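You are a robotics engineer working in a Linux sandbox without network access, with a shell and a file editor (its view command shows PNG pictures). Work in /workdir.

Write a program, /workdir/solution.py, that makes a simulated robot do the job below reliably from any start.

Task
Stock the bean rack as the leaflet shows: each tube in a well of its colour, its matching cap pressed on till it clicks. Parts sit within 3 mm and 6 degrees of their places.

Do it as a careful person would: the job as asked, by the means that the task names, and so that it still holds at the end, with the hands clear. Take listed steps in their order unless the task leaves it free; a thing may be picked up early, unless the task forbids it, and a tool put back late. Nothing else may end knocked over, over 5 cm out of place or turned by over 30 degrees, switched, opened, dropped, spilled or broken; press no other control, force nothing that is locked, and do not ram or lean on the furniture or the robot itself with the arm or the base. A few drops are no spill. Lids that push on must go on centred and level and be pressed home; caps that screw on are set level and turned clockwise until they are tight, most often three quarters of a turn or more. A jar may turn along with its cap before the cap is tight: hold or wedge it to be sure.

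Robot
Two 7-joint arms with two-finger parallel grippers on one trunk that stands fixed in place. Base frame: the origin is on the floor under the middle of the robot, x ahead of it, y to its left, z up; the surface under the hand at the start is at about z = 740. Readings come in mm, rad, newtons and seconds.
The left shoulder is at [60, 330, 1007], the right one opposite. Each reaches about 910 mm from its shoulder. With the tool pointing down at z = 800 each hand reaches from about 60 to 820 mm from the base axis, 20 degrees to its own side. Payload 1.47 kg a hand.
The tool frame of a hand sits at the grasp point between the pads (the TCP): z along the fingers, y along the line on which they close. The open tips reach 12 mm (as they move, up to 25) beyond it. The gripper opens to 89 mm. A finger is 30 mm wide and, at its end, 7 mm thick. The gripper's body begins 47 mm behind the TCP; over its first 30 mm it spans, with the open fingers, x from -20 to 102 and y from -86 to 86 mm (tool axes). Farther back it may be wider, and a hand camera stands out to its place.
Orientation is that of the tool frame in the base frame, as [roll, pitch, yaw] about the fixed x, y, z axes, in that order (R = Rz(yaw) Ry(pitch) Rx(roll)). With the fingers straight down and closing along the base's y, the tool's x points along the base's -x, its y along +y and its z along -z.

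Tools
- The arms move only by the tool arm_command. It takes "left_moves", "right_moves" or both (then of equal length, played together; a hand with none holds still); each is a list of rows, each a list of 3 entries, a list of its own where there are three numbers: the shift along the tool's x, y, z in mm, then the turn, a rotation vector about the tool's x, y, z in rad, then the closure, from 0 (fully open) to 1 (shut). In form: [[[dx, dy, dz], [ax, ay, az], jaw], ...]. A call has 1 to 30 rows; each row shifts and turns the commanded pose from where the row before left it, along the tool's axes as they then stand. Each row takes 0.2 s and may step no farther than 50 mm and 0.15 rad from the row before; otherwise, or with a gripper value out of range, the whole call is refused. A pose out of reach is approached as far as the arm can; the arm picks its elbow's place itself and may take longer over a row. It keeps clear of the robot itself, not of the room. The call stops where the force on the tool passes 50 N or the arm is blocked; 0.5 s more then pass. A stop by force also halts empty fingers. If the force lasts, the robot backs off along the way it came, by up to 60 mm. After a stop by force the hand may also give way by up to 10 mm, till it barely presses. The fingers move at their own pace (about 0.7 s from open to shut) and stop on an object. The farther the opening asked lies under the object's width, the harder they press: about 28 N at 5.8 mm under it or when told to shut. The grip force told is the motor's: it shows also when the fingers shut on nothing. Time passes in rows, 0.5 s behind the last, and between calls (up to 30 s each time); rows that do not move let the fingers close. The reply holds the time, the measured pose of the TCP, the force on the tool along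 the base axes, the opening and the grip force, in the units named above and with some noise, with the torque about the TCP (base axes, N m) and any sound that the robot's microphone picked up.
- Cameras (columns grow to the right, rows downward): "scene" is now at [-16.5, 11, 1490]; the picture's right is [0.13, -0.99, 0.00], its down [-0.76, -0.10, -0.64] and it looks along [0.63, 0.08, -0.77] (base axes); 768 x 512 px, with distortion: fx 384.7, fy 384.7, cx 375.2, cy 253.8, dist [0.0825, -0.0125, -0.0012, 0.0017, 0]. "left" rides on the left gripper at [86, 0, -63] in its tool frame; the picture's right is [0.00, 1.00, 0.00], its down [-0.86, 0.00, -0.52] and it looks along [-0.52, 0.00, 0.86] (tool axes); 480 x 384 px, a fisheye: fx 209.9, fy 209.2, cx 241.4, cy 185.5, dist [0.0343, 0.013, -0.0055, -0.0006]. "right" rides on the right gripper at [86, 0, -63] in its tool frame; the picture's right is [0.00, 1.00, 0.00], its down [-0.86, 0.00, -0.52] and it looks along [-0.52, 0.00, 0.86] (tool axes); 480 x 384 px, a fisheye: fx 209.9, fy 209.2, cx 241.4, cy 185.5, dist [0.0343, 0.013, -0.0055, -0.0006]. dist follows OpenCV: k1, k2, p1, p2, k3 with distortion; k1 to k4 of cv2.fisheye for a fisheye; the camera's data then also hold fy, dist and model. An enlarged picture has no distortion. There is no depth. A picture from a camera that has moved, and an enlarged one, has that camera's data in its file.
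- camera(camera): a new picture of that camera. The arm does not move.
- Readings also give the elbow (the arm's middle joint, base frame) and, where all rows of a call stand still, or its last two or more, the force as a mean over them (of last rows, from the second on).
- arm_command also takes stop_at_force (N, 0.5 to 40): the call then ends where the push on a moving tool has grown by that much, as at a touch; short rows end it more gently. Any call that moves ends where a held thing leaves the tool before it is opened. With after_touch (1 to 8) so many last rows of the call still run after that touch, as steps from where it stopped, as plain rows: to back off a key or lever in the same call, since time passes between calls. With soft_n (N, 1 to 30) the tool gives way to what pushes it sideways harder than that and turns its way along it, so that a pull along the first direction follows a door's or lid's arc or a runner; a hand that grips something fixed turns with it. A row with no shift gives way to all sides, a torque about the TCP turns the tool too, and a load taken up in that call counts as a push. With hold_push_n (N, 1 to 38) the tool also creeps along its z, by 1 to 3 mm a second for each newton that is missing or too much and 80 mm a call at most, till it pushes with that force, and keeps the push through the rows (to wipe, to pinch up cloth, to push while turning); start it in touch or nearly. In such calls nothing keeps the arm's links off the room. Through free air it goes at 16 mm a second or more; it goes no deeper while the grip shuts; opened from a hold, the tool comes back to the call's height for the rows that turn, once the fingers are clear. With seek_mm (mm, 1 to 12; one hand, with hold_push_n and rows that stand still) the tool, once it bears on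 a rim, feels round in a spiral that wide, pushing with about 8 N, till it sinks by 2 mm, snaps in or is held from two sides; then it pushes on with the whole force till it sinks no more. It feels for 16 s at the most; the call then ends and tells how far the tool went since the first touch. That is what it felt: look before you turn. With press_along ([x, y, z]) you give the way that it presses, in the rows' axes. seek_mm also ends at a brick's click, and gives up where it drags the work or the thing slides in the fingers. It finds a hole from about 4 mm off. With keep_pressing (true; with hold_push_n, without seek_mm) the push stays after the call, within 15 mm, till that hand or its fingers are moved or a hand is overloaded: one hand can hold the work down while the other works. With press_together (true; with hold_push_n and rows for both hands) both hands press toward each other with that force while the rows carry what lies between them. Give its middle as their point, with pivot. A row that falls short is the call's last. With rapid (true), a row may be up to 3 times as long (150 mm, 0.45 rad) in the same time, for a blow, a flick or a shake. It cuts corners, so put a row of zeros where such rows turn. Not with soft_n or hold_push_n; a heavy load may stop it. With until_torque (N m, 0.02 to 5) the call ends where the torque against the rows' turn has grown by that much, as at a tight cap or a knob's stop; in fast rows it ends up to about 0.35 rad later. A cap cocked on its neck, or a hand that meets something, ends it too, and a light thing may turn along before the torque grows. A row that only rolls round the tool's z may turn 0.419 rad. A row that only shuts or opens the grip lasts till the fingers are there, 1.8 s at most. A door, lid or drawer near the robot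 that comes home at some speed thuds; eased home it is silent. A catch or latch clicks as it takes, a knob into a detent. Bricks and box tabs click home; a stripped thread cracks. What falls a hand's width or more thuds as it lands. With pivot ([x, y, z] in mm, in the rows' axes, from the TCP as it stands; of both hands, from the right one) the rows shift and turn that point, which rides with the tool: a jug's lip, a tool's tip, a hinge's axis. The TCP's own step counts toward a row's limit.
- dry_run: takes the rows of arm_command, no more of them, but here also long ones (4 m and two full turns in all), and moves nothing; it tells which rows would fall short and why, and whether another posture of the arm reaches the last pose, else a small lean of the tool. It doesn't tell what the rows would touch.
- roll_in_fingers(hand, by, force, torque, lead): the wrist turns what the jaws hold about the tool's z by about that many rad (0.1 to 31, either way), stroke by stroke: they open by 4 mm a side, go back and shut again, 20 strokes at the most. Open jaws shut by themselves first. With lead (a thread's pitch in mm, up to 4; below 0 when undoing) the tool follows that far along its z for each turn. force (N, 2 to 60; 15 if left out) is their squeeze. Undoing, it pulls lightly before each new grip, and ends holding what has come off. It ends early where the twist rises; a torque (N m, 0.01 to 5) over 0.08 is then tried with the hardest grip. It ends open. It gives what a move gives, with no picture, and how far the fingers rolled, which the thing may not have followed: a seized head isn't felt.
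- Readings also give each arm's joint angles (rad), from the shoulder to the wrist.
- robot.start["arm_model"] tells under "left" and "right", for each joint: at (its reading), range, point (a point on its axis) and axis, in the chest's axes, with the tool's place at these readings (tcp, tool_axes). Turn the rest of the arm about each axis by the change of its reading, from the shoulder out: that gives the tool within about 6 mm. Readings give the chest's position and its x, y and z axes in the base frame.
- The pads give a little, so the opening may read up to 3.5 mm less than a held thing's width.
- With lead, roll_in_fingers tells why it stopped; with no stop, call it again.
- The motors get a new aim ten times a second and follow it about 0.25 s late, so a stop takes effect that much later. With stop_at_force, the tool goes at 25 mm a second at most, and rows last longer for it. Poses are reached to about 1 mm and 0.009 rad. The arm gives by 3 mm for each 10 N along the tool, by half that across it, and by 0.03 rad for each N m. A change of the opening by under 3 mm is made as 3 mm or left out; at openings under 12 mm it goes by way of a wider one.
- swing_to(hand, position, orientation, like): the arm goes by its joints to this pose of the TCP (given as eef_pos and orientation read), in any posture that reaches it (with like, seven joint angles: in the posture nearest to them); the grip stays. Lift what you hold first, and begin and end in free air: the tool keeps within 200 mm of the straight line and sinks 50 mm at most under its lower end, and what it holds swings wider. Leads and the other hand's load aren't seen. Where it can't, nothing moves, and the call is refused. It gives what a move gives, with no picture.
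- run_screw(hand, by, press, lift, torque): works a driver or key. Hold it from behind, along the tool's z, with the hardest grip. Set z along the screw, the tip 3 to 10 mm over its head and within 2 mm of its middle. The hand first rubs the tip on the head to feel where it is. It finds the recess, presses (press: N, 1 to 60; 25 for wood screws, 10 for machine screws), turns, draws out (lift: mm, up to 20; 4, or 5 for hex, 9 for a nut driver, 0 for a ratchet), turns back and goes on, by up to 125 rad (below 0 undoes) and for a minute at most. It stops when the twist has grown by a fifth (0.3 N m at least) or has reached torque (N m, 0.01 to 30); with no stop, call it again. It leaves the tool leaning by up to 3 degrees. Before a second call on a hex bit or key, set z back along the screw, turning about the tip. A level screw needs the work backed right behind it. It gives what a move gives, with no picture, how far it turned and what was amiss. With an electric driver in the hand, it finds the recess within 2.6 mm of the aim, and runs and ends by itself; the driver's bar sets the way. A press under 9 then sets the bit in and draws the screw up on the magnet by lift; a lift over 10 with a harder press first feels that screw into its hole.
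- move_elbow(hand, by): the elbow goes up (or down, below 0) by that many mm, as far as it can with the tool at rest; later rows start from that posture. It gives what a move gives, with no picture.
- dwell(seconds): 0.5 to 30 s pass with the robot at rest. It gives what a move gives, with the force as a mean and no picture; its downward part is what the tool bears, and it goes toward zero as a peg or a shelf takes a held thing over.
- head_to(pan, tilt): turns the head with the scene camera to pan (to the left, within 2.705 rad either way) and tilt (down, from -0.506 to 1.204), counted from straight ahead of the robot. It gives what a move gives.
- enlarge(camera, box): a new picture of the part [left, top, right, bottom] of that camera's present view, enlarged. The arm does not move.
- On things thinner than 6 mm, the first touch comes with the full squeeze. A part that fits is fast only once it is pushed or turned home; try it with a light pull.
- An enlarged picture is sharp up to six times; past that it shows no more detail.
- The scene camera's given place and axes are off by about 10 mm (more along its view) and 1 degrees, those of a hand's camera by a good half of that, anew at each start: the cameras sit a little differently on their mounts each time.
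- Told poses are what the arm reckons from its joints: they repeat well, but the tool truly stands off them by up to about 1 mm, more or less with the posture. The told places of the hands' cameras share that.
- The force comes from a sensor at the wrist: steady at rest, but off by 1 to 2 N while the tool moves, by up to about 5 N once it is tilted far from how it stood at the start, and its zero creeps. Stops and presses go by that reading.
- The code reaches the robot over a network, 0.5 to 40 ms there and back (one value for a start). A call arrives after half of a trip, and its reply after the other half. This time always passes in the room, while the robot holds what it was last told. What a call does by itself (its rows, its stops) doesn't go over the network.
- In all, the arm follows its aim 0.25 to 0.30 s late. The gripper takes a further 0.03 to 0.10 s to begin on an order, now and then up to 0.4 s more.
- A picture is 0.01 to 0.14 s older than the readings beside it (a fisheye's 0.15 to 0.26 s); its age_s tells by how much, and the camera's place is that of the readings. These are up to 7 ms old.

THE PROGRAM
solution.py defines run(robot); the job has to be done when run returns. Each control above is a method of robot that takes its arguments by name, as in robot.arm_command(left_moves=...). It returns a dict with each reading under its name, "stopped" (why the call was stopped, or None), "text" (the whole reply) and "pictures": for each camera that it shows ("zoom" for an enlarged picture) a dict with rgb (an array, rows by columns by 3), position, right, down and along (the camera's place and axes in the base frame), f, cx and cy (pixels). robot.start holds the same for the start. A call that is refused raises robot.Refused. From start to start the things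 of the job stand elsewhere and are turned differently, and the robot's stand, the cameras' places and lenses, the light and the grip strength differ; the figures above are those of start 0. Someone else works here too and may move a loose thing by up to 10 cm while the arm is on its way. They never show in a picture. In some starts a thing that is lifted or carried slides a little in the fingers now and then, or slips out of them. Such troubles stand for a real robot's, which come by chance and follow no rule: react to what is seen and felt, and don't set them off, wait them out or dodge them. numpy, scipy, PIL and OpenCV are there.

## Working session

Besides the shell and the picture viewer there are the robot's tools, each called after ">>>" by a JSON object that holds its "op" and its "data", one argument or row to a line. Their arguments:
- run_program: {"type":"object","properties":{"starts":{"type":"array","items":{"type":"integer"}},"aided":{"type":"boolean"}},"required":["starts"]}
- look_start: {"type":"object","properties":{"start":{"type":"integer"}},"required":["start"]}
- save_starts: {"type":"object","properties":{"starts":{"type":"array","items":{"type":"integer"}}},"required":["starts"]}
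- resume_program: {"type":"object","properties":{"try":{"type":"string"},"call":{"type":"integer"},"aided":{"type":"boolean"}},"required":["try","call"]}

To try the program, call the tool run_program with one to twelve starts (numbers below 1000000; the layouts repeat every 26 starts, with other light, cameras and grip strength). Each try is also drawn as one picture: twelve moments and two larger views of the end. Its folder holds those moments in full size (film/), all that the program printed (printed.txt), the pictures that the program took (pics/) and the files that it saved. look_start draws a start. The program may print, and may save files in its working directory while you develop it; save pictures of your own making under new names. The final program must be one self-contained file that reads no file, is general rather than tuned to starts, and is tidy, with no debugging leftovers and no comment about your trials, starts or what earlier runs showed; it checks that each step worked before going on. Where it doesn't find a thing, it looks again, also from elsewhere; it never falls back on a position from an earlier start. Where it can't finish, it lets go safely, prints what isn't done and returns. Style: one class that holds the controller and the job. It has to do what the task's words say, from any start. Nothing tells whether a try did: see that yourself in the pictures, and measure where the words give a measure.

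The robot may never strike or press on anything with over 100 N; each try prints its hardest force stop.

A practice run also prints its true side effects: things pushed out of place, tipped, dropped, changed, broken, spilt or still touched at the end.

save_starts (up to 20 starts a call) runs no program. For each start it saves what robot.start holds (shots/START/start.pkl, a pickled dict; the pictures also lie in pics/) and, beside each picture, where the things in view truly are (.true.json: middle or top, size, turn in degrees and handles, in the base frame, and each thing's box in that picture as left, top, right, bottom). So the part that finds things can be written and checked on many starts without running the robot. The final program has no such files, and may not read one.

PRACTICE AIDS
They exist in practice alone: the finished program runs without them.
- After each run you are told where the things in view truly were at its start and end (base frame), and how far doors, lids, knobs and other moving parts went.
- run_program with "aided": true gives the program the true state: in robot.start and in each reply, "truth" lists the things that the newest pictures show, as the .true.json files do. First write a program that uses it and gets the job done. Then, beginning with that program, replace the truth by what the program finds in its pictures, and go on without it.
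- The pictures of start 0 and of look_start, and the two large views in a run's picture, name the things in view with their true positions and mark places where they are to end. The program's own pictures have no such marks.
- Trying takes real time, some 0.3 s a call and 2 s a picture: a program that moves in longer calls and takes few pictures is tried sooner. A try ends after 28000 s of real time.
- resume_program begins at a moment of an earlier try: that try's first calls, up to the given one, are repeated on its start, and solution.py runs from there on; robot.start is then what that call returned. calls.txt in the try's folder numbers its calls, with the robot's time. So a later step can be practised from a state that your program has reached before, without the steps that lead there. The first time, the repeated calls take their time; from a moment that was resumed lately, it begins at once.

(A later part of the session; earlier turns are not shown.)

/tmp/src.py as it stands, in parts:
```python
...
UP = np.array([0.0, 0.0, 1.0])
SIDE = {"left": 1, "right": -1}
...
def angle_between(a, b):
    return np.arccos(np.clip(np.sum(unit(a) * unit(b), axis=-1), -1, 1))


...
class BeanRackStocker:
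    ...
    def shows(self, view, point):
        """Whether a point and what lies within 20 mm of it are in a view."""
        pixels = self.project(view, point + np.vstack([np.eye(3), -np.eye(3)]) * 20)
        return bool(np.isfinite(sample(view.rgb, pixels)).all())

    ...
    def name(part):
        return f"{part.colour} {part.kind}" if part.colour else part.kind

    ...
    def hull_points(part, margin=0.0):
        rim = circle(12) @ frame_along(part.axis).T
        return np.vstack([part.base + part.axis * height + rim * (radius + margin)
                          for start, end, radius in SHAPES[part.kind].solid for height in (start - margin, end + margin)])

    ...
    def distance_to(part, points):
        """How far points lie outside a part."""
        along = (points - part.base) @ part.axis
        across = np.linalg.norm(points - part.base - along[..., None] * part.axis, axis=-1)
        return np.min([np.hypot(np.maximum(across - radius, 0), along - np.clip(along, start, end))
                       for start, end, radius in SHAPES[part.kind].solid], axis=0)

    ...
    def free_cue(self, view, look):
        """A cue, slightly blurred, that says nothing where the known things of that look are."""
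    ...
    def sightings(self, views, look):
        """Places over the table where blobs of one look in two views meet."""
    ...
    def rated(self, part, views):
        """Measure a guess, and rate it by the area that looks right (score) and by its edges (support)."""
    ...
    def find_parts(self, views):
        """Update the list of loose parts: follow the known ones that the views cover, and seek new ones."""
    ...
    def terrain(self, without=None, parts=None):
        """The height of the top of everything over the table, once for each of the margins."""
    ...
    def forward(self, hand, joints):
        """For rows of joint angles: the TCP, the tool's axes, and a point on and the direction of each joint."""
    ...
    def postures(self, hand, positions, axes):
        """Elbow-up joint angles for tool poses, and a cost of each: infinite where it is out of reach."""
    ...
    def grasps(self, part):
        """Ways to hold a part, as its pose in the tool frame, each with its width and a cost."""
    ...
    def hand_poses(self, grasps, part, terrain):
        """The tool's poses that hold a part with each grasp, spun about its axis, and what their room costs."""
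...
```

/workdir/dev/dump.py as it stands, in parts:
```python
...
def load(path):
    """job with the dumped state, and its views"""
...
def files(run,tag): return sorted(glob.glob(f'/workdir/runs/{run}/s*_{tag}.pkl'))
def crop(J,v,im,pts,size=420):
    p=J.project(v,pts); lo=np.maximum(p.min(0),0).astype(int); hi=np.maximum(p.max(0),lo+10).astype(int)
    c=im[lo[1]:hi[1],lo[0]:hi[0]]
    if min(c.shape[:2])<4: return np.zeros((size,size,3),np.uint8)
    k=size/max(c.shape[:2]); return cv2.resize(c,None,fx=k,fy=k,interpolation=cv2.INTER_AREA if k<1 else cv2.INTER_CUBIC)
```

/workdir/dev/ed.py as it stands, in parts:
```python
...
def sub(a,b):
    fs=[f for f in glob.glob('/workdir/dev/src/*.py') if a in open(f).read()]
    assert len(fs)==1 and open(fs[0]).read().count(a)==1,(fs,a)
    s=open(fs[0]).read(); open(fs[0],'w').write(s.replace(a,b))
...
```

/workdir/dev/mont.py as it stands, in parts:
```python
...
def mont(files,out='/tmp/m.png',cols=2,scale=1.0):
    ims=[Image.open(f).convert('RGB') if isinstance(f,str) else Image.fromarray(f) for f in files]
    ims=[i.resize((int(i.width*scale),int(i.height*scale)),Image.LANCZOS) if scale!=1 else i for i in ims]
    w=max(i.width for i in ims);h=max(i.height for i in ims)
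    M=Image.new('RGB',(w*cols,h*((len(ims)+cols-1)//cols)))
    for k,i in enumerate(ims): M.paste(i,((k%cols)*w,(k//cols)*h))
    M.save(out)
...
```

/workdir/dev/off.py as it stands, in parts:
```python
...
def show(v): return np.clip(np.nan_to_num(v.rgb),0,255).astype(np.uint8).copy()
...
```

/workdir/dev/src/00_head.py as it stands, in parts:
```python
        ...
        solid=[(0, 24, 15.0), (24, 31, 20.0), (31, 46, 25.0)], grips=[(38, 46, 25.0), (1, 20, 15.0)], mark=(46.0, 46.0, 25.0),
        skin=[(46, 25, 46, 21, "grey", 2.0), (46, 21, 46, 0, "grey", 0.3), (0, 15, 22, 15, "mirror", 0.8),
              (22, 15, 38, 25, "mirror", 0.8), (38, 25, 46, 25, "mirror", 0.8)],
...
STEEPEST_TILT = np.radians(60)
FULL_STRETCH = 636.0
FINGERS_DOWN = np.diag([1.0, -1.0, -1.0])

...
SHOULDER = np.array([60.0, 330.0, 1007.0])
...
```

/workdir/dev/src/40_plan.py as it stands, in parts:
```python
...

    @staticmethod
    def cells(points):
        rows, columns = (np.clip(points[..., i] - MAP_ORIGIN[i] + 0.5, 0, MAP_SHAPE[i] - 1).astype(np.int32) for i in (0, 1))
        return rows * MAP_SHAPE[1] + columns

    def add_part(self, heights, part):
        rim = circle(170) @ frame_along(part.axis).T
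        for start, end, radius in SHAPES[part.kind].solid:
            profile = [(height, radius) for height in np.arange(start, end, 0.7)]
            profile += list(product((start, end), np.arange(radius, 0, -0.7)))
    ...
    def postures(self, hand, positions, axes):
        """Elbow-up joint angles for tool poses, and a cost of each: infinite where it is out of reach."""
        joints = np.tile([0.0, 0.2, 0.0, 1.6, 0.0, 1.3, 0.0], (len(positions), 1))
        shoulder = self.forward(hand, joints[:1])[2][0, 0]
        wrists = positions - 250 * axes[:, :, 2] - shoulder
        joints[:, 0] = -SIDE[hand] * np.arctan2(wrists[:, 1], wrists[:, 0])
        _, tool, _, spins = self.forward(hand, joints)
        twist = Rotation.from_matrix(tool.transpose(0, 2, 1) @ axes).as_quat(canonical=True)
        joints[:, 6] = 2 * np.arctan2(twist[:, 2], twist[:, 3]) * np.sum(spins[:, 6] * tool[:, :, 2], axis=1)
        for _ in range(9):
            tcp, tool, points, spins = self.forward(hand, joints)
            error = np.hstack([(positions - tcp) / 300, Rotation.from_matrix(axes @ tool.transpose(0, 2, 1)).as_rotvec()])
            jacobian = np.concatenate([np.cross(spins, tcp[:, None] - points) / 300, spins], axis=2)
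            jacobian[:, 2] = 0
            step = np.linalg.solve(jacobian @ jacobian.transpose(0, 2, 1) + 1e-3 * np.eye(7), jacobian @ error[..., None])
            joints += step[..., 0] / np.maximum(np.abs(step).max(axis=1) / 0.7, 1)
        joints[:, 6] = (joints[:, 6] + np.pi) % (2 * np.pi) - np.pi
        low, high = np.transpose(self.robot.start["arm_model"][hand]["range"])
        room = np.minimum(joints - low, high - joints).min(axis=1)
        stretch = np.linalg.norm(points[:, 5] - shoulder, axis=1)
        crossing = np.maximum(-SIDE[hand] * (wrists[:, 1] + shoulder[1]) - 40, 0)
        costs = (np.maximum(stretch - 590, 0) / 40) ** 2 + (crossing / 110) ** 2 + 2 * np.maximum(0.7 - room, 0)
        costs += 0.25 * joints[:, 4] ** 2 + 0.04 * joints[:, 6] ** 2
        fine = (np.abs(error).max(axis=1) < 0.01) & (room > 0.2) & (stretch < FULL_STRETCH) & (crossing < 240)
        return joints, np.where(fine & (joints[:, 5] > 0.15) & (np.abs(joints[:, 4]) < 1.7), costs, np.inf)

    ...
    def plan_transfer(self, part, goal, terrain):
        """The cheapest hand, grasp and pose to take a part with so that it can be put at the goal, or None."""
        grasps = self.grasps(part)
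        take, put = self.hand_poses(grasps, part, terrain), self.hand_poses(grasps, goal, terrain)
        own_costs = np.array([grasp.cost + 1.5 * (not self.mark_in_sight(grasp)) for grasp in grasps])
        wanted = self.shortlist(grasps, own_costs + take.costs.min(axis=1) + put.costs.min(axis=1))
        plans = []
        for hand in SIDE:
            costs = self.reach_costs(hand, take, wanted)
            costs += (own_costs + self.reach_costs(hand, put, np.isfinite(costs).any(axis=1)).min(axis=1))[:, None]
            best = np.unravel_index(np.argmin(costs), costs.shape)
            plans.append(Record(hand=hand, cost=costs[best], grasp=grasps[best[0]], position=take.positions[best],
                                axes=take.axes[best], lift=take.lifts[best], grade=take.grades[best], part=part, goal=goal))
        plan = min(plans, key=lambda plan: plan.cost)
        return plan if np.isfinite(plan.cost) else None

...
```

```bash
cd /workdir/dev && cat src/60_job.py
```

```text
    # ------------------------------------------------------------------ looking around

    def get_ready(self):
        """Find the rack and the leaflet, and calibrate all three cameras on the rack's rings."""
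        for hand in SIDE:
            self.park(hand)
        self.call("head_to", pan=0.1 * self.random.normal() * min(self.setbacks, 1), tilt=HEAD_TILT)
        self.lenses["scene"] = self.call("camera", camera="scene")["pictures"]["scene"]
        self.find_rack(self.look("scene", WORK_AREA, (3, 2)))
        backdrop = self.look("scene", LEAFLET_AREA)
        self.find_leaflet(backdrop)
        middle = self.rack.origin + UP * LOW_TIER
        sightings = [self.rings_seen(self.look("scene", middle + circle(16) * 170))]
        for hand, side in SIDE.items():
            for x, y, z, yaw in CALIBRATION_VIEWS:
                view = self.look_from(hand, middle, [x, y * side, z], self.bearing(hand, middle) + yaw * side, 135)
                sightings.append(self.rings_seen(view))
        self.calibrate(list(filter(None, sightings)))
        self.find_leaflet(backdrop)

    def overview(self):
        """See the whole table with the scene camera: where the rack stands and where the table is bare."""
        for hand in SIDE:
            self.park(hand)
        view = self.look("scene", WORK_AREA, (3, 2))
        try:
            self.follow_rack(view, 0.5)
        except RuntimeError:
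            self.find_rack(view)
        self.map_bare_table(self.look("scene", WORK_AREA * [0.6, 1, 1]))
        return view

    def survey(self):
        """Look over the table with empty hands, each half with the scene camera and twice with its hand's."""
        overview = self.overview()
        if any(self.held.values()):
            self.empty_hands()
            overview = self.overview()
        halves = {hand: [] for hand in SIDE}
        for hand, side in SIDE.items():
            middle = self.rack.origin + [20, 290 * side, 30]
            for offset in np.array(SURVEY_VIEWS) * [1, side, 1]:
                halves[hand].append(self.look_from(hand, middle, offset, 0.7 * self.bearing(hand, middle + offset), 300))
        self.map_boards([overview, *halves["left"], *halves["right"]])
        for hand in SIDE:
            self.find_parts([overview, *halves.pop(hand)])
        self.seek_missing(overview)
        for cap in self.loose:
            if cap.kind == "cap" and abs(cap.axis[2]) > 0.99:
                self.collars = [collar for collar in self.collars if np.linalg.norm(collar - cap.base[:2]) > 34]

    def missing_seat(self):
        """The seat of a part that is neither stocked, held nor known to lie about, or None."""
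        known = [self.name(part) for part in filter(None, [*self.loose, *self.stocked.values(), *self.held.values()])]
        for kind, well in SEATS:
            seat = Record(kind=kind, colour=self.rack.colours.get(well))
            if self.name(seat) not in known:
                return seat
            known.remove(self.name(seat))
        return None

    def seek_missing(self, overview):
        """Look closely where the overview shows the look of a missing part, and then round the rack."""
        visited = []
        while (seat := self.missing_seat()) and len(visited) < 4:
            look = seat.colour or {"mister": "amber", "funnel": "grey"}[seat.kind]
            explained = self.covered(overview, [self.hull_points(part, 3) for part in self.loose])
            spots = self.at_height(overview, self.blobs(overview, (self.free_cue(overview, look) > 0) & ~explained), TABLE_Z + 20)
            behind = self.on_rack(circle(6) * (RACK_HALF[0], RACK_HALF[1] + 40, 0) + UP * 20)
            beside = self.rack.origin + self.random.normal(size=(2, 3)) * [90, 250, 0] + UP * 20
            spot = next((spot for spot in [*spots, *self.random.permutation([*behind, *beside])]
                         if self.over_table(spot) and all(np.linalg.norm(spot - other) > 70 for other in visited)), behind[0])
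            visited.append(spot)
            self.find_parts([overview, *self.look_closely("left" if spot[1] > 0 else "right", spot)])

    def look_closely(self, hand, target, part=None):
        """Two near views of a place, from either side of the way to the hand's shoulder."""
        yaw = self.bearing(hand, target)
        return [self.look_from(hand, target, turn(UP * (yaw + side)) @ [-150, 0, 235], yaw, 125, part) for side in (-1, 1)]

    def inspect(self, hand, part):
        """Measure a loose part and its neighbours from near by."""
        place = self.mark_middle(part)
        self.find_parts(self.look_closely(hand, place, part))
        for other in self.loose:
            if self.name(other) == self.name(part) and np.linalg.norm(self.mark_middle(other) - place) < 25:
                return other
        raise RuntimeError(f"the {self.name(part)} is no longer where it was")

    def measure_held(self, hand, view):
        """Measure how the part sits in the fingers. Returns whether it has slid."""
        (position, axes), expected = self.pose(hand), self.held_part(hand)
        snug, loose = [2, 0.6, 2, 0.004, 0.012, 0.004], [8, 0.6, 8, 0.004, 0.2, 0.004]
        part = self.measure(expected, [view], snug, (3, 2, 1), axes)
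        if part.shares[0] < 0.62 or np.linalg.norm(part.base - expected.base) > 2.2:
            views = [view, self.look("scene", self.hull_points(expected, 40))]
            pads, guesses = position + 10 * axes[:, 2], [self.measure(expected, views, snug, (3, 2, 1.5), axes)]
            for angle, sag in product(np.radians([0, -15, 15, -35, 35]), (0, 10)):
                twist = turn(axes[:, 1] * angle)
                guess = self.posed(expected, pads + twist @ (expected.base - pads) - UP * sag, twist @ expected.axis)
                guesses.append(self.measure(guess, views, loose, (9, 6, 4, 2, 1.5), axes))
            merits = [guess.shares @ [1, 0.5] - 0.7 * angle_between(guess.axis, expected.axis) for guess in guesses]
            best = guesses[np.argmax(merits) * (max(merits) > merits[0] + 0.08)]
            part = part if best is guesses[0] or best.shares[0] < 0.55 else best
        if part.shares[0] < 0.4:
            return False
        width = self.held[hand].width
        self.held[hand] = self.within(part, position, axes)
        self.held[hand].width = width
        return np.linalg.norm(part.base - expected.base) > 3.5 or angle_between(part.axis, expected.axis) > 0.03

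    def seen_at(self, seat, views):
        """The part as the views show it upright in its seat, or None if it is not there."""
        part = self.measure(seat, views, [2, 2, 1, 0.004, 0.004, 0.004], (4, 3, 2, 1.5))
        return part if part.shares.max() > 0.4 and np.linalg.norm(part.base - seat.base) < 4 else None

    # ------------------------------------------------------------------ handling

    def choose(self, seat):
        """Plan the next move towards filling a seat: of a part that belongs there, or of one that blocks it."""
        parts = [part for part in self.loose if self.name(part) == self.name(seat)]
        if not parts:
            raise RuntimeError(f"no {self.name(seat)} in view")
        parts.sort(key=lambda part: part.base[0] - 300 * part.axis[2] + 150 * self.setbacks * self.random.random())
        gaps = [min(self.distance_to(other, self.hull_points(part)).min() for part in parts) for other in self.loose]
        blockers = [self.loose[index] for index in np.argsort(gaps)[len(parts):] if gaps[index] < 70]
        for part, goal in [(part, seat) for part in parts] + [(part, None) for part in blockers]:
            if plan := self.plan_move(part, goal):
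                if plan := self.plan_move(self.inspect(plan.hand, part), goal):
                    return plan
                break
        raise RuntimeError(f"no room to take a {self.name(seat)}")

    def sight(self, hand, part):
        """A loose part as the hand's camera sees it from where it is, or as expected if it is hidden there."""
        view = self.look(hand, self.hull_points(part, 15))
        seen = self.measure(part, [view], [1.5, 1.5, 0.3, 0.002, 0.002, 0.01], (4, 3, 2, 1.5))
        edges = np.vstack([piece[0] for piece in self.outline(part, part.base, part.axis, self.eye(view))])
        in_sight = self.in_plain_sight(view, edges).mean()
        if seen.shares[0] < 0.25 * in_sight - 0.05:
            if not self.hidden(self.terrain(without=part), self.mark_middle(part), self.eye(view)[None])[0]:
                raise RuntimeError(f"the {self.name(part)} is no longer where it was")
        return seen if seen.shares[0] > 0.45 else part

    def lower(self, hand, position, axes):
        """Go down gently to a pose. Returns whether nothing was in the way."""
        if self.steer(hand, position, axes, tolerance=0.8, step=3, stop_at_force=4):
            self.glide(hand, UP * 1.2)
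        return self.pose(hand)[0][2] < position[2] + 3.7

    def take(self, plan):
        """Go down to a part, looking at it twice on the way, grip it and lift it."""
        hand, seen = plan.hand, plan.part
        self.travel(hand, plan.position + UP * plan.lift, plan.axes)
        self.open_to(hand, plan.grasp.width + FINGER_PLAY)
        for height in (22, 0):
            seen = self.sight(hand, seen)
            position = plan.position + self.mark_middle(seen) - self.mark_middle(plan.part)
            if height:
                self.steer(hand, position + UP * (plan.lift - 15), plan.axes, tolerance=1)
            if not self.lower(hand, position + UP * height, plan.axes):
                raise RuntimeError(f"the fingers met something on their way to the {self.name(seen)}")
        self.open_to(hand, 0)
        if abs(self.reading[hand + "_grip_width"] - plan.grasp.width) > 3.5:
            self.open_to(hand, plan.grasp.width + FINGER_PLAY)
            raise RuntimeError(f"the fingers did not close on the {self.name(seen)}")
        held = self.within(seen, *self.pose(hand))
        self.held[hand] = self.posed(held, held.base * [1, 0, 1], held.axis * [1, 0, 1])
        self.held[hand].width = plan.grasp.width
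        self.loose = [other for other in self.loose if other is not plan.part]
        self.rise(hand)

    def carry(self, hand, goal):
        """Bring the held part over its goal, allowing for any slide in the fingers. Returns how to put it."""
        for _ in range(3):
            put = self.plan_putting(hand, goal)
            if not put:
                break
            self.travel(hand, put.position + UP * put.lift, put.axes)
            if not self.measure_held(hand, self.look(hand, self.hull_points(self.held_part(hand), 12))):
                return put
        raise RuntimeError(f"the {self.name(goal)} cannot be put down as it is held")

    def let_go(self, hand):
        opening = self.reading[hand + "_grip_width"] + FINGER_PLAY
        self.held[hand] = None
        self.open_to(hand, opening)

    def set_down(self, hand, goal):
        axes = self.carry(hand, goal).axes
        point = self.held[hand].base
        touched = (self.steer(hand, goal.base + UP * 14, axes, point, tolerance=2, step=5, stop_at_force=4)
                   or self.glide(hand, -UP * 36, step=1.5, stop_at_force=3))
        if not touched or self.held_part(hand).base[2] > goal.base[2] + 25:
            raise RuntimeError("the table is not where it should be under the part")
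        self.let_go(hand)
        self.loose.append(goal)
        goal.support = 0.5
        self.rise(hand)

    def empty_hands(self):
        """Put what the hands hold on the bare table: standing, lying, or at a pinch as it hangs."""
        for hand in SIDE:
            if held := self.held[hand]:
                spots = self.table_spots(held)
                spots.append(self.laid(held, spots[0].base, FINGERS_DOWN @ held.axis))
                self.set_down(hand, next((spot for spot in spots if self.plan_putting(hand, spot)), spots[-1]))

    def draw_rack_near(self):
        """Slide the empty rack towards the robot if its last wells could not be filled where it stands."""
        for _ in range(3):
            for shift, angle in self.rack_moves():
                if not shift.any():
                    return
                if plan := self.plan_draw(shift, angle):
                    break
            else:
                return
            hand, (start, end), (axes, end_axes) = plan.hand, plan.positions, plan.axes
            self.travel(hand, start + UP * 60, axes)
            self.open_to(hand, RACK_OPENING)
            self.follow_rack(self.look(hand, self.rack_corners()))
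            if not self.lower(hand, start, axes):
                raise RuntimeError("the fingers met something on their way to the rack")
            self.open_to(hand, 0)
            self.glide(hand, end - start, end_axes, step=1.5, stop_at_force=25)
            self.open_to(hand, RACK_OPENING)
            self.glide(hand, UP * 50, step=10)
            self.survey()

    def aim(self, hand, kind, well):
        """The seat as the hand's camera sees it beside the part that is held over it; None if the part has slid."""
        held = self.held_part(hand)
        view = self.look(hand, np.vstack([self.hull_points(held, 5), self.on_rack(WELLS[well] + circle(12) * 85)]), (2, 2))
        if self.measure_held(hand, view):
            return None
        height = self.follow_rack(view)
        seat = self.seat(kind, well)
        seat.base[2] += height
        if kind == "cap":
            tube = Record(kind="tube", colour=seat.colour, base=seat.base - UP * (SHAPES["tube"].height - CAP_OVERLAP), axis=UP)
            seat.base += self.measure(tube, [view], [0.7, 0.7, 0.2, 1e-4, 1e-4, 1e-4], (2, 1.5, 1)).base - tube.base
        return seat

    def feel_in(self, hand, seat, put):
        """Tap the held part lightly at the likeliest places of the opening till it goes in."""
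        depth = CAP_OVERLAP if seat.kind == "cap" else WELL_DEPTH
        offsets = np.array([[x, y, 0] for x, y in product(np.arange(-4, 4.1, 0.25), repeat=2)])

        def chance(places):
            return 0.95 / (1 + np.exp((np.linalg.norm(offsets[:, :2] - places[..., None, :2], axis=-1) - 0.85) / 0.15))

        belief, chances, drift = (1 + np.sum(offsets ** 2, axis=1) / 3) ** -2.5, chance(offsets), np.zeros(3)
        for force in (2.5, 3.5, *[4.5] * 8):
            above = seat.base + offsets[np.argmax(chances @ belief)] + UP * (depth + 3.5)
            self.steer(hand, above - drift, put.axes, self.held[hand].base, tolerance=0.35, step=3)
            start = self.held_part(hand).base
            self.glide(hand, -UP * 9, step=0.7, stop_at_force=force)
            reached = self.held_part(hand).base
            if reached[2] < seat.base[2] + depth - 3.5:
                self.glide(hand, UP * (seat.base[2] + put.short - 1 - reached[2]), step=1.5, stop_at_force=4)
                return True
            belief = belief * (1 - chance(reached - seat.base))
            drift = 0.5 * drift + 0.5 * (reached - start) * [1, 1, 0]
            self.glide(hand, UP * 4)
        return False

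    def put_in(self, hand, kind, well):
        """Put the held part in its seat and see that it sits there."""
        for _ in range(4):
            put = self.carry(hand, self.seat(kind, well))
            self.follow_rack(self.look(hand, self.on_rack(WELLS[well] + circle(12) * 130)))
            above = self.seat(kind, well).base + UP * (WELL_DEPTH + 18)
            if self.steer(hand, above, put.axes, self.held[hand].base, tolerance=1, step=5, stop_at_force=4):
                raise RuntimeError(f"something is in the way of well {well}")
            if (seat := self.aim(hand, kind, well)) and self.feel_in(hand, seat, put):
                break
        else:
            raise RuntimeError(f"the {kind} does not go in at well {well}")
        self.let_go(hand)
        self.stocked[kind, well] = self.within(self.seat(kind, well), self.rack.origin, self.rack.axes)
        self.clicked.discard(well)
        self.rise(hand)
        self.confirm(hand, kind, well)

    def confirm(self, hand, kind, well, near=True):
        """See that a part sits in its seat: from where the hand is, if that is near, or from two other places."""
        seat, part = self.seat(kind, well), None
        if near:
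            view = self.look(hand, np.vstack([self.hull_points(seat, 10), self.on_rack(WELLS[well] + circle(12) * 85)]), (2, 2))
            self.follow_rack(view)
            part = self.seen_at(self.seat(kind, well), [view])
        part = part or self.seen_at(self.seat(kind, well), self.look_closely(hand, self.mark_middle(seat)))
        if not part:
            del self.stocked[kind, well]
            raise RuntimeError(f"the {self.name(seat)} is not in its seat")
        self.stocked[kind, well].base[:2] = self.within(part, self.rack.origin, self.rack.axes).base[:2]

    def press(self, well):
        """Press a cap home with the shut fingers' tips, harder and harder till it clicks."""
        cap = self.seat("cap", well)
        plan = self.plan_press(cap)
        hand = plan.hand
        self.travel(hand, plan.position + UP * plan.lift, plan.axes)
        self.open_to(hand, 0)
        seen = self.seen_at(cap, [self.look(hand, self.hull_points(cap, 15))])
        if not seen:
            self.confirm(hand, "cap", well)
            self.travel(hand, plan.position + UP * plan.lift, plan.axes)
        position = plan.position + ((seen or self.seat("cap", well)).base - cap.base) * [1, 1, 0]
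        self.steer(hand, position, plan.axes, step=15)
        at_rest = self.call("dwell", seconds=0.5)[hand + "_ft_force"][2]
        self.glide(hand, -UP * (PRESS_GAP + 3), step=1.5)
        shifts = []
        for _ in range(20):
            push = self.reading[hand + "_ft_force"][2] - at_rest
            if self.clicks or push > HARDEST_PRESS - 1.5:
                break
            shifts.append((position - self.pose(hand)[0]) * [0.9, 0.9, 0] - UP * min(3.5, 0.3 * (HARDEST_PRESS - push)))
            if self.glide(hand, shifts[-1]):
                break
        self.glide(hand, UP * 2 - sum(shifts, np.zeros(3)), step=6)
        self.rise(hand)
        if not self.clicks:
            raise RuntimeError(f"the {self.name(cap)} did not click")
        self.clicked.add(well)

    # ------------------------------------------------------------------ the job

    def done(self, kind, well):
        return (kind, well) in self.stocked and (kind != "cap" or well in self.clicked)

    def stock(self, kind, well):
        """Bring a part to its seat, by way of the table where that takes a new grip, and press a cap home."""
        for _ in range(6):
            seat = self.seat(kind, well)
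            for part in self.loose:
                if self.name(part) == self.name(seat) and np.linalg.norm(part.base - seat.base) < 5 and part.axis[2] > 0.995:
                    self.stocked[kind, well] = self.within(seat, self.rack.origin, self.rack.axes)
                    self.loose = [other for other in self.loose if other is not part]
            if (kind, well) in self.stocked:
                break
            plan = self.choose(seat)
            self.take(plan)
            self.clicks = 0
            if plan.goal is seat:
                self.put_in(plan.hand, kind, well)
            else:
                self.set_down(plan.hand, plan.goal)
        if kind == "cap" and (kind, well) in self.stocked and well not in self.clicked:
            self.press(well)
        if not self.done(kind, well):
            raise RuntimeError(f"no way to bring a {kind} to well {well}")

    def review(self):
        """See that the topmost part of every well is still in its seat."""
        for hand in SIDE:
            self.park(hand)
        views = [self.look("scene", self.rack.origin + UP * 60 + circle(16) * 190, (2, 2))]
        self.follow_rack(views[0])
        for kind, well in list(self.stocked):
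            seat = self.seat(kind, well)
            if kind != "tube" and not self.seen_at(seat, views):
                with suppress(RuntimeError):
                    self.confirm("left" if seat.base[1] > 0 else "right", kind, well, near=False)

    def withdraw(self):
        self.empty_hands()
        for hand in SIDE:
            self.park(hand)

    def persist(self, action, *arguments, look_again=True):
        """Try an action till it works, looking over the table anew after each setback."""
        for self.setbacks in range(TRIES):
            try:
                if self.setbacks and look_again:
                    self.survey()
                action(*arguments)
                return True
            except (RuntimeError, ValueError, cv2.error, self.robot.Refused) as trouble:
                print("Setback:", trouble)
        return False

    def run(self):
        if self.persist(self.get_ready, look_again=False) and self.persist(self.survey, look_again=False):
            self.persist(self.draw_rack_near)
            for _ in range(2):
                for kind, well in SEATS:
                    if not self.done(kind, well) and (kind != "cap" or self.done("tube", well)):
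                        self.persist(self.stock, kind, well)
                self.persist(self.review)
                if all(self.done(*seat) for seat in SEATS):
                    break
        self.persist(self.withdraw, look_again=False)
        undone = [f"{kind} at well {well}" for kind, well in SEATS if not self.done(kind, well)]
        print("Not done: " + ", ".join(undone) if undone else "The rack is stocked.")


def run(robot):
    BeanRackStocker(robot).run()
```

```bash
cd /workdir/dev && cat > t19.py <<'EOF'
from dump import *
J,_=load('/workdir/runs/014_start9/s0961_fail.pkl')
p=[p for p in J.loose if J.name(p)=='red tube'][0]
print([(J.name(q),q.base.round(),q.axis.round(2)) for q in J.loose]); print(J.leaflet.corners, J.rack.origin)
print(J.boards, J.collars)
T=J.terrain(without=p)
G=J.grasps(p)
take=J.hand_poses(G,p,T)
tilts=np.degrees(angle_between(take.axes[...,2],-UP))
print('feasible',np.isfinite(take.costs).sum(), 'max tilt',tilts[np.isfinite(take.costs)].max())
fw=np.degrees(np.arcsin(take.axes[...,0,2]))
ok=np.isfinite(take.costs)
print('max forward tilt',fw[ok].max())
for hand in ['left']:
    idx=np.argwhere(ok)
    pos=take.positions[ok]; ax=take.axes[ok]
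    jo,c=J.postures(hand,pos,ax)
    _,_,pts,_=J.forward(hand,jo)
    sh=J.forward(hand,jo[:1])[2][0,0]
    stretch=np.linalg.norm(pos-250*ax[:,:,2]-sh,axis=1)
    o=np.argsort(stretch)[:12]
    for k in o:
        g=G[idx[k][0]]
        j2,c2=J.postures(hand,(pos[k]+UP*take.lifts[tuple(idx[k])])[None],ax[k][None])
        print(round(stretch[k]),np.linalg.norm(pts[k,5]-sh).round(),c[k].round(1),c2.round(1),'tool z',ax[k][:,2],'x',ax[k][:,0],'g',g.base,g.axis,take.grades[tuple(idx[k])],jo[k])
EOF
python3 t19.py
```

```text
[('green cap', array([ 729., -400.,  750.]), array([-0.,  0.,  1.])), ('funnel', array([ 591., -295.,  750.]), array([-0., -0.,  1.])), ('blue cap', array([ 615., -209.,  750.]), array([0., 0., 1.])), ('red cap', array([ 761., -201.,  747.]), array([0.2 , 0.33, 0.92])), ('mister', array([755., 146., 750.]), array([-0., -0.,  1.])), ('red tube', array([846., 372., 755.]), array([0.1 , 0.99, 0.  ]))]
[[ 837.91  197.8   742.  ]
 [ 843.23 -226.51  742.  ]
 [ 987.13  199.09 1005.75]
 [ 992.22 -224.21 1005.36]] [608.66 -34.56 740.  ]
[array([[ 768., -418.],
       [ 552., -418.],
       [ 552., -202.],
       [ 768., -202.]]), array([[762.2 , 138.73],
       [546.73, 153.8 ],
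       [561.8 , 369.27],
       [777.27, 354.2 ]])] [array([586., 210.]), array([ 588., -260.]), array([598., 332.]), array([656., 182.]), array([662., 254.]), array([668., 326.]), array([726., 176.]), array([732., 248.]), array([ 738., -398.]), array([738., 320.])]
feasible 577 max tilt 57.9999998833587
max forward tilt 24.853409586161643
676 610.0 0.4 [0.4] tool z [ 0.42 -0.04 -0.91] x [-0.1  -0.99 -0.  ] g [14.    0.   22.57] [-1.  0. -0.] 4 [-0.09  1.08  0.    1.1   0.16  0.54 -1.88]
676 610.0 0.3 [0.3] tool z [ 0.42 -0.04 -0.91] x [0.1  0.99 0.  ] g [-14.     0.    22.57] [ 1.  0. -0.] 4 [-0.09  1.08  0.    1.1   0.16  0.54  1.26]
679 613.0 0.4 [0.4] tool z [ 0.42 -0.04 -0.91] x [0.1  0.99 0.  ] g [-28.     0.    22.57] [ 1.  0. -0.] 4 [-0.1   1.09  0.    1.07  0.17  0.56  1.24]
679 613.0 0.5 [0.4] tool z [ 0.42 -0.04 -0.91] x [-0.1  -0.99 -0.  ] g [28.    0.   22.57] [-1.  0. -0.] 4 [-0.1   1.09  0.    1.07  0.17  0.56 -1.9 ]
682 616.0 0.6 [0.5] tool z [ 0.42 -0.04 -0.91] x [-0.1  -0.99 -0.  ] g [42.    0.   22.57] [-1.  0. -0.] 4 [-0.12  1.11  0.    1.04  0.18  0.57 -1.93]
682 616.0 0.5 [0.4] tool z [ 0.42 -0.04 -0.91] x [0.1  0.99 0.  ] g [-42.     0.    22.57] [ 1.  0. -0.] 4 [-0.12  1.11  0.    1.04  0.18  0.57  1.21]
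686 619.0 0.7 [0.6] tool z [ 0.42 -0.04 -0.91] x [-0.1  -0.99 -0.  ] g [56.    0.   22.57] [-1.  0. -0.] 4 [-0.14  1.12  0.    1.01  0.19  0.59 -1.95]
686 619.0 0.6 [0.6] tool z [ 0.42 -0.04 -0.91] x [0.1  0.99 0.  ] g [-56.     0.    22.57] [ 1.  0. -0.] 4 [-0.14  1.12  0.    1.01  0.19  0.59  1.19]
690 623.0 0.7 [0.7] tool z [ 0.42 -0.04 -0.91] x [0.1  0.99 0.  ] g [-70.     0.    22.57] [ 1.  0. -0.] 4 [-0.16  1.14  0.    0.97  0.19  0.61  1.17]
690 623.0 0.8 [0.8] tool z [ 0.42 -0.04 -0.91] x [-0.1  -0.99 -0.  ] g [70.    0.   22.57] [-1.  0. -0.] 4 [-0.16  1.14  0.    0.97  0.19  0.61 -1.97]
694 627.0 1.0 [1.] tool z [ 0.42 -0.04 -0.91] x [-0.1  -0.99 -0.  ] g [84.    0.   22.57] [-1.  0. -0.] 4 [-0.18  1.17  0.    0.92  0.2   0.64 -1.99]
694 627.0 0.9 [0.9] tool z [ 0.42 -0.04 -0.91] x [0.1  0.99 0.  ] g [-84.     0.    22.57] [ 1.  0. -0.] 4 [-0.18  1.17  0.    0.92  0.2   0.64  1.15]
```

```bash
cd /workdir/dev && cat > t20.py <<'EOF'
from dump import *
J,_=load('/workdir/runs/014_start9/s0961_fail.pkl')
for hand in SIDE:
    q=np.random.default_rng(0).normal(size=(4,7))
    tcp,tool,pts,ax=J.forward(hand,q)
    print(hand,pts[0,0],pts[0,1]); print(np.einsum('ni,nij->nj',pts[:,5]-tcp,tool)); print(np.einsum('ni,nij->nj',pts[:,4]-tcp,tool))
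print(J.robot.start['arm_model']['left'])
EOF
python3 t20.py
```

```text
left [  59.87  330.02 1006.9 ] [  59.87  330.02 1006.9 ]
[[ -20.18  -73.31 -246.79]
 [ -74.28   16.62 -246.79]
 [ -75.47    9.86 -246.79]
 [ -45.96   60.67 -246.79]]
[[ -20.18  -73.31 -246.79]
 [ -74.28   16.62 -246.79]
 [ -75.47    9.86 -246.79]
 [ -45.96   60.67 -246.79]]
right [  60.13 -329.98 1006.9 ] [  60.13 -329.98 1006.9 ]
[[ -20.05   73.27 -246.8 ]
 [ -74.16  -16.52 -246.8 ]
 [ -75.35   -9.77 -246.8 ]
 [ -45.91  -60.55 -246.8 ]]
[[ -20.05   73.27 -246.8 ]
 [ -74.16  -16.52 -246.8 ]
 [ -75.35   -9.77 -246.8 ]
 [ -45.91  -60.55 -246.8 ]]
{'at': [0.6901, -0.24993, -0.23736, 1.98392, -0.06056, 1.39993, -2.67123], 'range': [[-3.05433, 3.05433], [-2.02458, 2.05949], [-3.05433, 3.05433], [-0.05236, 3.15905], [-3.05433, 3.05433], [-1.65806, 3.10669], [-3.05433, 3.05433]], 'point': [[60.0, 330.0, 0.0], [60.0, 330.0, 0.0], [4.1, 376.1, 283.9], [50.1, 354.2, 296.5], [364.8, 199.5, 314.9], [364.8, 199.5, 314.9], [432.8, 165.2, 218.0]], 'axis': [[0.0, 0.0, -1.0], [0.6366, 0.7712, 0.0], [0.1907, -0.1574, -0.9689], [0.4431, 0.8946, -0.0581], [-0.8788, 0.4462, 0.1689], [0.453, 0.8915, 0.0016], [-0.0017, -0.0009, 1.0]], 'slides': [False, False, False, False, False, False, False], 'tcp': [433.0, 165.3, 68.2], 'tool_axes': [[-1.0, -0.0002, -0.0017], [-0.0002, 1.0, 0.0009], [0.0017, 0.0009, -1.0]]}
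```

```bash
cd /workdir/dev && cat ed.py && python3 - <<'EOF'
from ed import *
sub('src/40_plan.py','''    @staticmethod
    def shortlist(grasps, costs):''','''    @staticmethod
    def least_costs(poses):
        """For each grasp, the least cost of its poses that an arm may reach."""
        wrists = poses.positions - WRIST_BEHIND * poses.axes[..., 2]
        distances = np.min([np.linalg.norm(wrists - SHOULDER * [1, side, 1], axis=-1) for side in SIDE.values()], axis=0)
        return np.where(distances < FULL_STRETCH + WRIST_ASIDE, poses.costs, np.inf).min(axis=1)

    @staticmethod
    def shortlist(grasps, costs):''')
sub('src/40_plan.py','own_costs + take.costs.min(axis=1) + put.costs.min(axis=1))','own_costs + self.least_costs(take) + self.least_costs(put))')
sub('src/40_plan.py','wrists = positions - 250 * axes[:, :, 2] - shoulder','wrists = positions - WRIST_BEHIND * axes[:, :, 2] - shoulder')
sub('src/00_head.py','FULL_STRETCH = 636.0\n','FULL_STRETCH, WRIST_BEHIND, WRIST_ASIDE = 636.0, 250.0, 67.0\n')
EOF
sed -n 1,5p t18.py > t18a.py; python3 t18a.py
```

```text
import glob
def sub(a,b):
    fs=[f for f in glob.glob('/workdir/dev/src/*.py') if a in open(f).read()]
    assert len(fs)==1 and open(fs[0]).read().count(a)==1,(fs,a)
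    s=open(fs[0]).read(); open(fs[0],'w').write(s.replace(a,b))
def method(name,text):
    """replace a whole method (with its decorator kept) by text"""
    import re
    fs=[f for f in glob.glob('/workdir/dev/src/*.py') if f'    def {name}(' in open(f).read()]
    assert len(fs)==1,(name,fs); s=open(fs[0]).read(); a=re.search(r'^    def %s\('%name,s,re.M).start()
    m=re.search(r'\n\n+(    def |    @|    # ---|def )',s[a:]); b=a+m.start()+1 if m else len(s)
    open(fs[0],'w').write(s[:a]+text.strip('\n')+'\n'+s[b:])
846 None 4.154728174209595
860 None 4.224206447601318
870 None 4.142777919769287
880 None 4.189453601837158
890 None 4.225323915481567Traceback (most recent call last):
  File "<stdin>", line 2, in <module>
TypeError: sub() takes 2 positional arguments but 3 were given
```

```bash
cd /workdir/dev && python3 - <<'EOF'
from ed import *
sub('''    @staticmethod
    def shortlist(grasps, costs):''','''    @staticmethod
    def least_costs(poses):
        """For each grasp, the least cost of its poses that an arm may reach."""
        wrists = poses.positions - WRIST_BEHIND * poses.axes[..., 2]
        distances = np.min([np.linalg.norm(wrists - SHOULDER * [1, side, 1], axis=-1) for side in SIDE.values()], axis=0)
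        return np.where(distances < FULL_STRETCH + WRIST_ASIDE, poses.costs, np.inf).min(axis=1)

    @staticmethod
    def shortlist(grasps, costs):''')
sub('own_costs + take.costs.min(axis=1) + put.costs.min(axis=1))','own_costs + self.least_costs(take) + self.least_costs(put))')
sub('wrists = positions - 250 * axes[:, :, 2] - shoulder','wrists = positions - WRIST_BEHIND * axes[:, :, 2] - shoulder')
sub('FULL_STRETCH = 636.0\n','FULL_STRETCH, WRIST_BEHIND, WRIST_ASIDE = 636.0, 250.0, 67.0\n')
EOF
python3 t18a.py
```

```text
846 (np.float64(2.2319692522255226), array([-28.  ,   0.  ,  22.57]), array([ 1.,  0., -0.]), np.float64(25.000000000000124), array([439. ,  10. , 755.3])) 1.5219786167144775
860 (np.float64(2.7383040893163444), array([-28.  ,   0.  ,  22.57]), array([ 1.,  0., -0.]), np.float64(25.000000000000124), array([439. ,  10. , 755.3])) 1.485544204711914
870 (np.float64(4.6913500931102154), array([-14.  ,   0.  ,  22.57]), array([ 1.,  0., -0.]), np.float64(25.000000000000124), array([439. ,  10. , 755.3])) 1.4840011596679688
880 None 3.9938645362854004
890 None 3.966773509979248
```

```bash
cd /workdir/dev && cat > t21.py <<'EOF'
from dump import *
ims=[]
for f in ['/workdir/runs/014_start6/s1167_inspect.pkl',files('014_start30','flip')[4]]:
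    J,V=load(f); p=[p for p in J.loose if p.kind=='funnel'][0]
    p=J.rated(p,V); print(p.base,p.axis,p.shares,p.score)
    print('sightings',[ (s.round(),round(float(J.distance_to(p,s)),1)) for s in J.sightings(V,'grey')])
    for v in V:
        im=show(v); pts=J.hull_points(p,25); ims.append(crop(J,v,im,pts,300))
        c=np.nan_to_num(J.free_cue(v,'grey'))*127+128; ims.append(crop(J,v,np.dstack([c]*3).astype(np.uint8),pts,300))
for f in files('014_start6','survey')[:1]:
    J,V=load(f); p=[p for p in J.loose if p.kind=='funnel'][0]; print(p.base,p.axis,p.shares,p.score)
    for v in V:
        if J.shows(v,p.base):
            im=show(v); pts=J.hull_points(p,25); ims.append(crop(J,v,im,pts,300))
            c=np.nan_to_num(J.free_cue(v,'grey'))*127+128; ims.append(crop(J,v,np.dstack([c]*3).astype(np.uint8),pts,300))
mont(ims,cols=4)
EOF
python3 t21.py
```

```text
[ 489.01 -200.23  754.51] [-0.97  0.03  0.25] [0.85 0.58] -171.8074710455532
sightings [(array([ 461., -216.,  738.]), 8.8), (array([ 467., -196.,  772.]), 0.0), (array([ 471., -195.,  783.]), 3.4)]
[338.41  82.87 754.51] [0.01 0.97 0.25] [0.41 0.48] -495.36024393486605
sightings [(array([360., 167., 831.]), 63.6), (array([357., 111., 743.]), 6.1), (array([419., 218., 758.]), 105.3), (array([192., 110., 765.]), 121.6), (array([344., 167., 838.]), 66.2)]
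[ 488.05 -200.07  756.29] [-0.97  0.03  0.25] [0.44 0.9  0.7 ] 563.7147083595571
```

View /tmp/m.png

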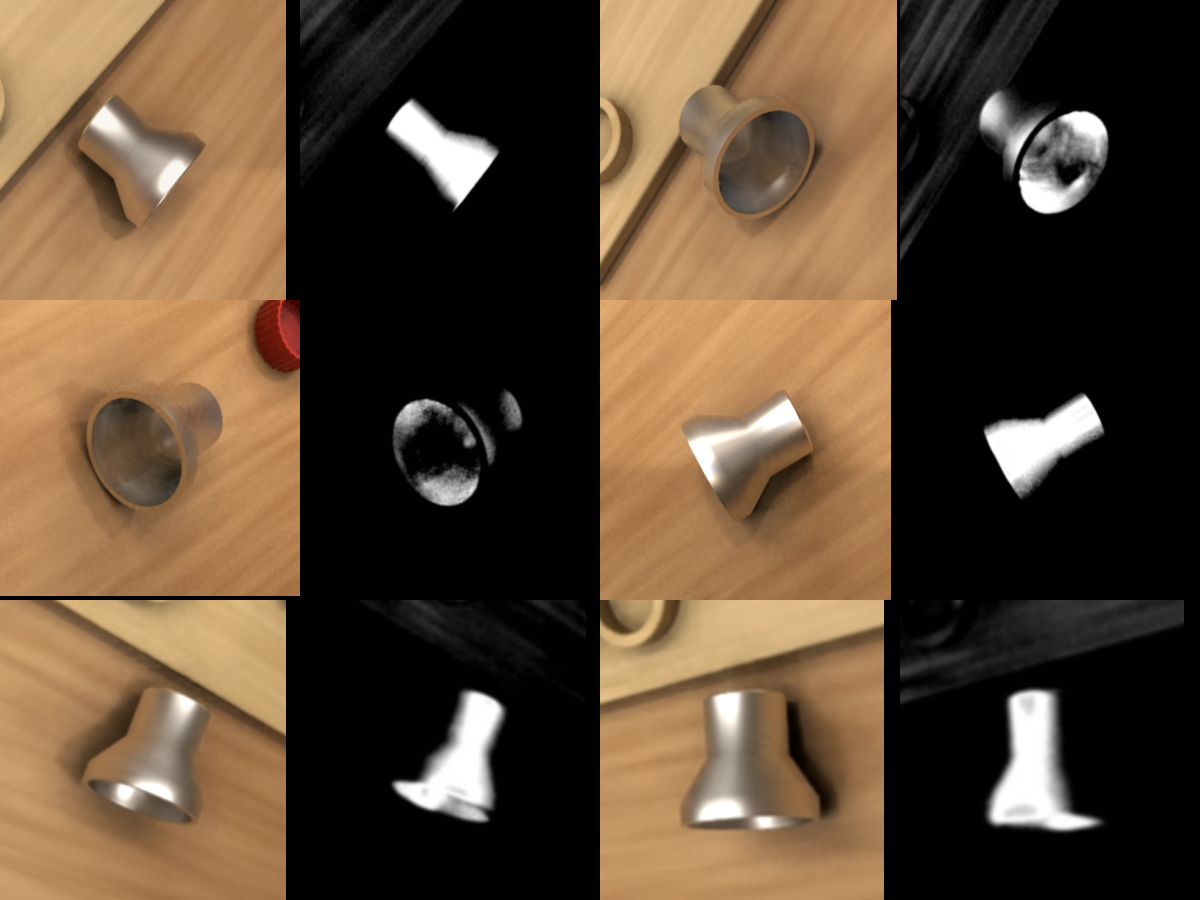

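```bash
cd /workdir/dev && python3 - <<'EOF'
from ed import *
sub('(46, 25, 46, 21, "grey", 2.0)','(46, 25, 46, 21, "mirror", 2.0)')
EOF
cat > t22.py <<'EOF'
from dump import *
cases=[('/workdir/runs/014_start6/s1167_inspect.pkl',None),(files('014_start30','flip')[4],None),(files('014_start6','survey')[0],slice(2,4))]
for f in files('014_start6','inspect')[-3:]: cases.append((f,None))
for f,sl in cases:
  for seed in range(3):
    J,V=load(f); J.random=np.random.default_rng(seed); V=V[sl] if sl else V
    ps=[p for p in J.loose if p.kind=='funnel']
    if not ps: continue
    p=J.rated(ps[0],V)
    J.loose=[q for q in J.loose if q.kind!='funnel']; t=time.time(); J.find_parts(V)
    print(f[-28:],p.base,p.axis,p.shares,round(p.score),'->',[(q.base,q.axis,q.shares,round(q.score)) for q in J.loose if q.kind=='funnel'],round(time.time()-t,1))
EOF
python3 t22.py
```

```text
014_start6/s1167_inspect.pkl [ 489.01 -200.23  754.51] [-0.97  0.03  0.25] [0.85 0.58] 606 -> [] 1.6
014_start6/s1167_inspect.pkl [ 489.01 -200.23  754.51] [-0.97  0.03  0.25] [0.85 0.58] 606 -> [] 1.6
014_start6/s1167_inspect.pkl [ 489.01 -200.23  754.51] [-0.97  0.03  0.25] [0.85 0.58] 606 -> [(array([ 489.01, -200.23,  754.51]), array([-0.97,  0.03,  0.25]), array([0.84, 0.58]), 606)] 1.7
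s/014_start30/s0295_flip.pkl [338.41  82.87 754.51] [0.01 0.97 0.25] [0.41 0.48] 56 -> [] 1.1
s/014_start30/s0295_flip.pkl [338.41  82.87 754.51] [0.01 0.97 0.25] [0.41 0.48] 56 -> [] 1.0
s/014_start30/s0295_flip.pkl [338.41  82.87 754.51] [0.01 0.97 0.25] [0.41 0.48] 56 -> [] 1.1
/014_start6/s0099_survey.pkl [ 488.   -200.04  754.51] [-0.97  0.03  0.25] [0.89 0.83] 742 -> [] 3.0
/014_start6/s0099_survey.pkl [ 488.   -200.04  754.51] [-0.97  0.03  0.25] [0.89 0.83] 742 -> [(array([ 488.  , -200.04,  754.51]), array([-0.97,  0.03,  0.25]), array([0.89, 0.83]), 742)] 2.9
/014_start6/s0099_survey.pkl [ 488.   -200.04  754.51] [-0.97  0.03  0.25] [0.89 0.83] 742 -> [(array([ 488.  , -200.04,  754.51]), array([-0.97,  0.03,  0.25]), array([0.89, 0.83]), 742)] 2.9
014_start6/s1167_inspect.pkl [ 489.01 -200.23  754.51] [-0.97  0.03  0.25] [0.85 0.58] 606 -> [] 1.6
014_start6/s1167_inspect.pkl [ 489.01 -200.23  754.51] [-0.97  0.03  0.25] [0.85 0.58] 606 -> [] 1.6
014_start6/s1167_inspect.pkl [ 489.01 -200.23  754.51] [-0.97  0.03  0.25] [0.85 0.58] 606 -> [(array([ 489.01, -200.23,  754.51]), array([-0.97,  0.03,  0.25]), array([0.84, 0.58]), 606)] 1.6
014_start6/s1219_inspect.pkl [ 488.73 -200.3   754.51] [-0.97  0.04  0.25] [0.69 0.87] 699 -> [(array([ 488.72, -200.3 ,  754.51]), array([-0.97,  0.04,  0.25]), array([0.69, 0.87]), 699)] 1.9
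014_start6/s1219_inspect.pkl [ 488.73 -200.3   754.51] [-0.97  0.04  0.25] [0.69 0.87] 699 -> [] 2.0
014_start6/s1219_inspect.pkl [ 488.73 -200.3   754.51] [-0.97  0.04  0.25] [0.69 0.87] 699 -> [] 2.0
014_start6/s1253_inspect.pkl [419.44 -78.73 740.  ] [0. 0. 1.] [0.8  0.93] 1945 -> [(array([419.44, -78.73, 740.  ]), array([0., 0., 1.]), array([0.8 , 0.93]), 1945)] 0.8
014_start6/s1253_inspect.pkl [419.44 -78.73 740.  ] [0. 0. 1.] [0.8  0.93] 1945 -> [(array([419.44, -78.73, 740.  ]), array([0., 0., 1.]), array([0.8 , 0.93]), 1945)] 0.8
014_start6/s1253_inspect.pkl [419.44 -78.73 740.  ] [0. 0. 1.] [0.8  0.93] 1945 -> [(array([419.44, -78.73, 740.  ]), array([0., 0., 1.]), array([0.8 , 0.93]), 1945)] 0.8
```

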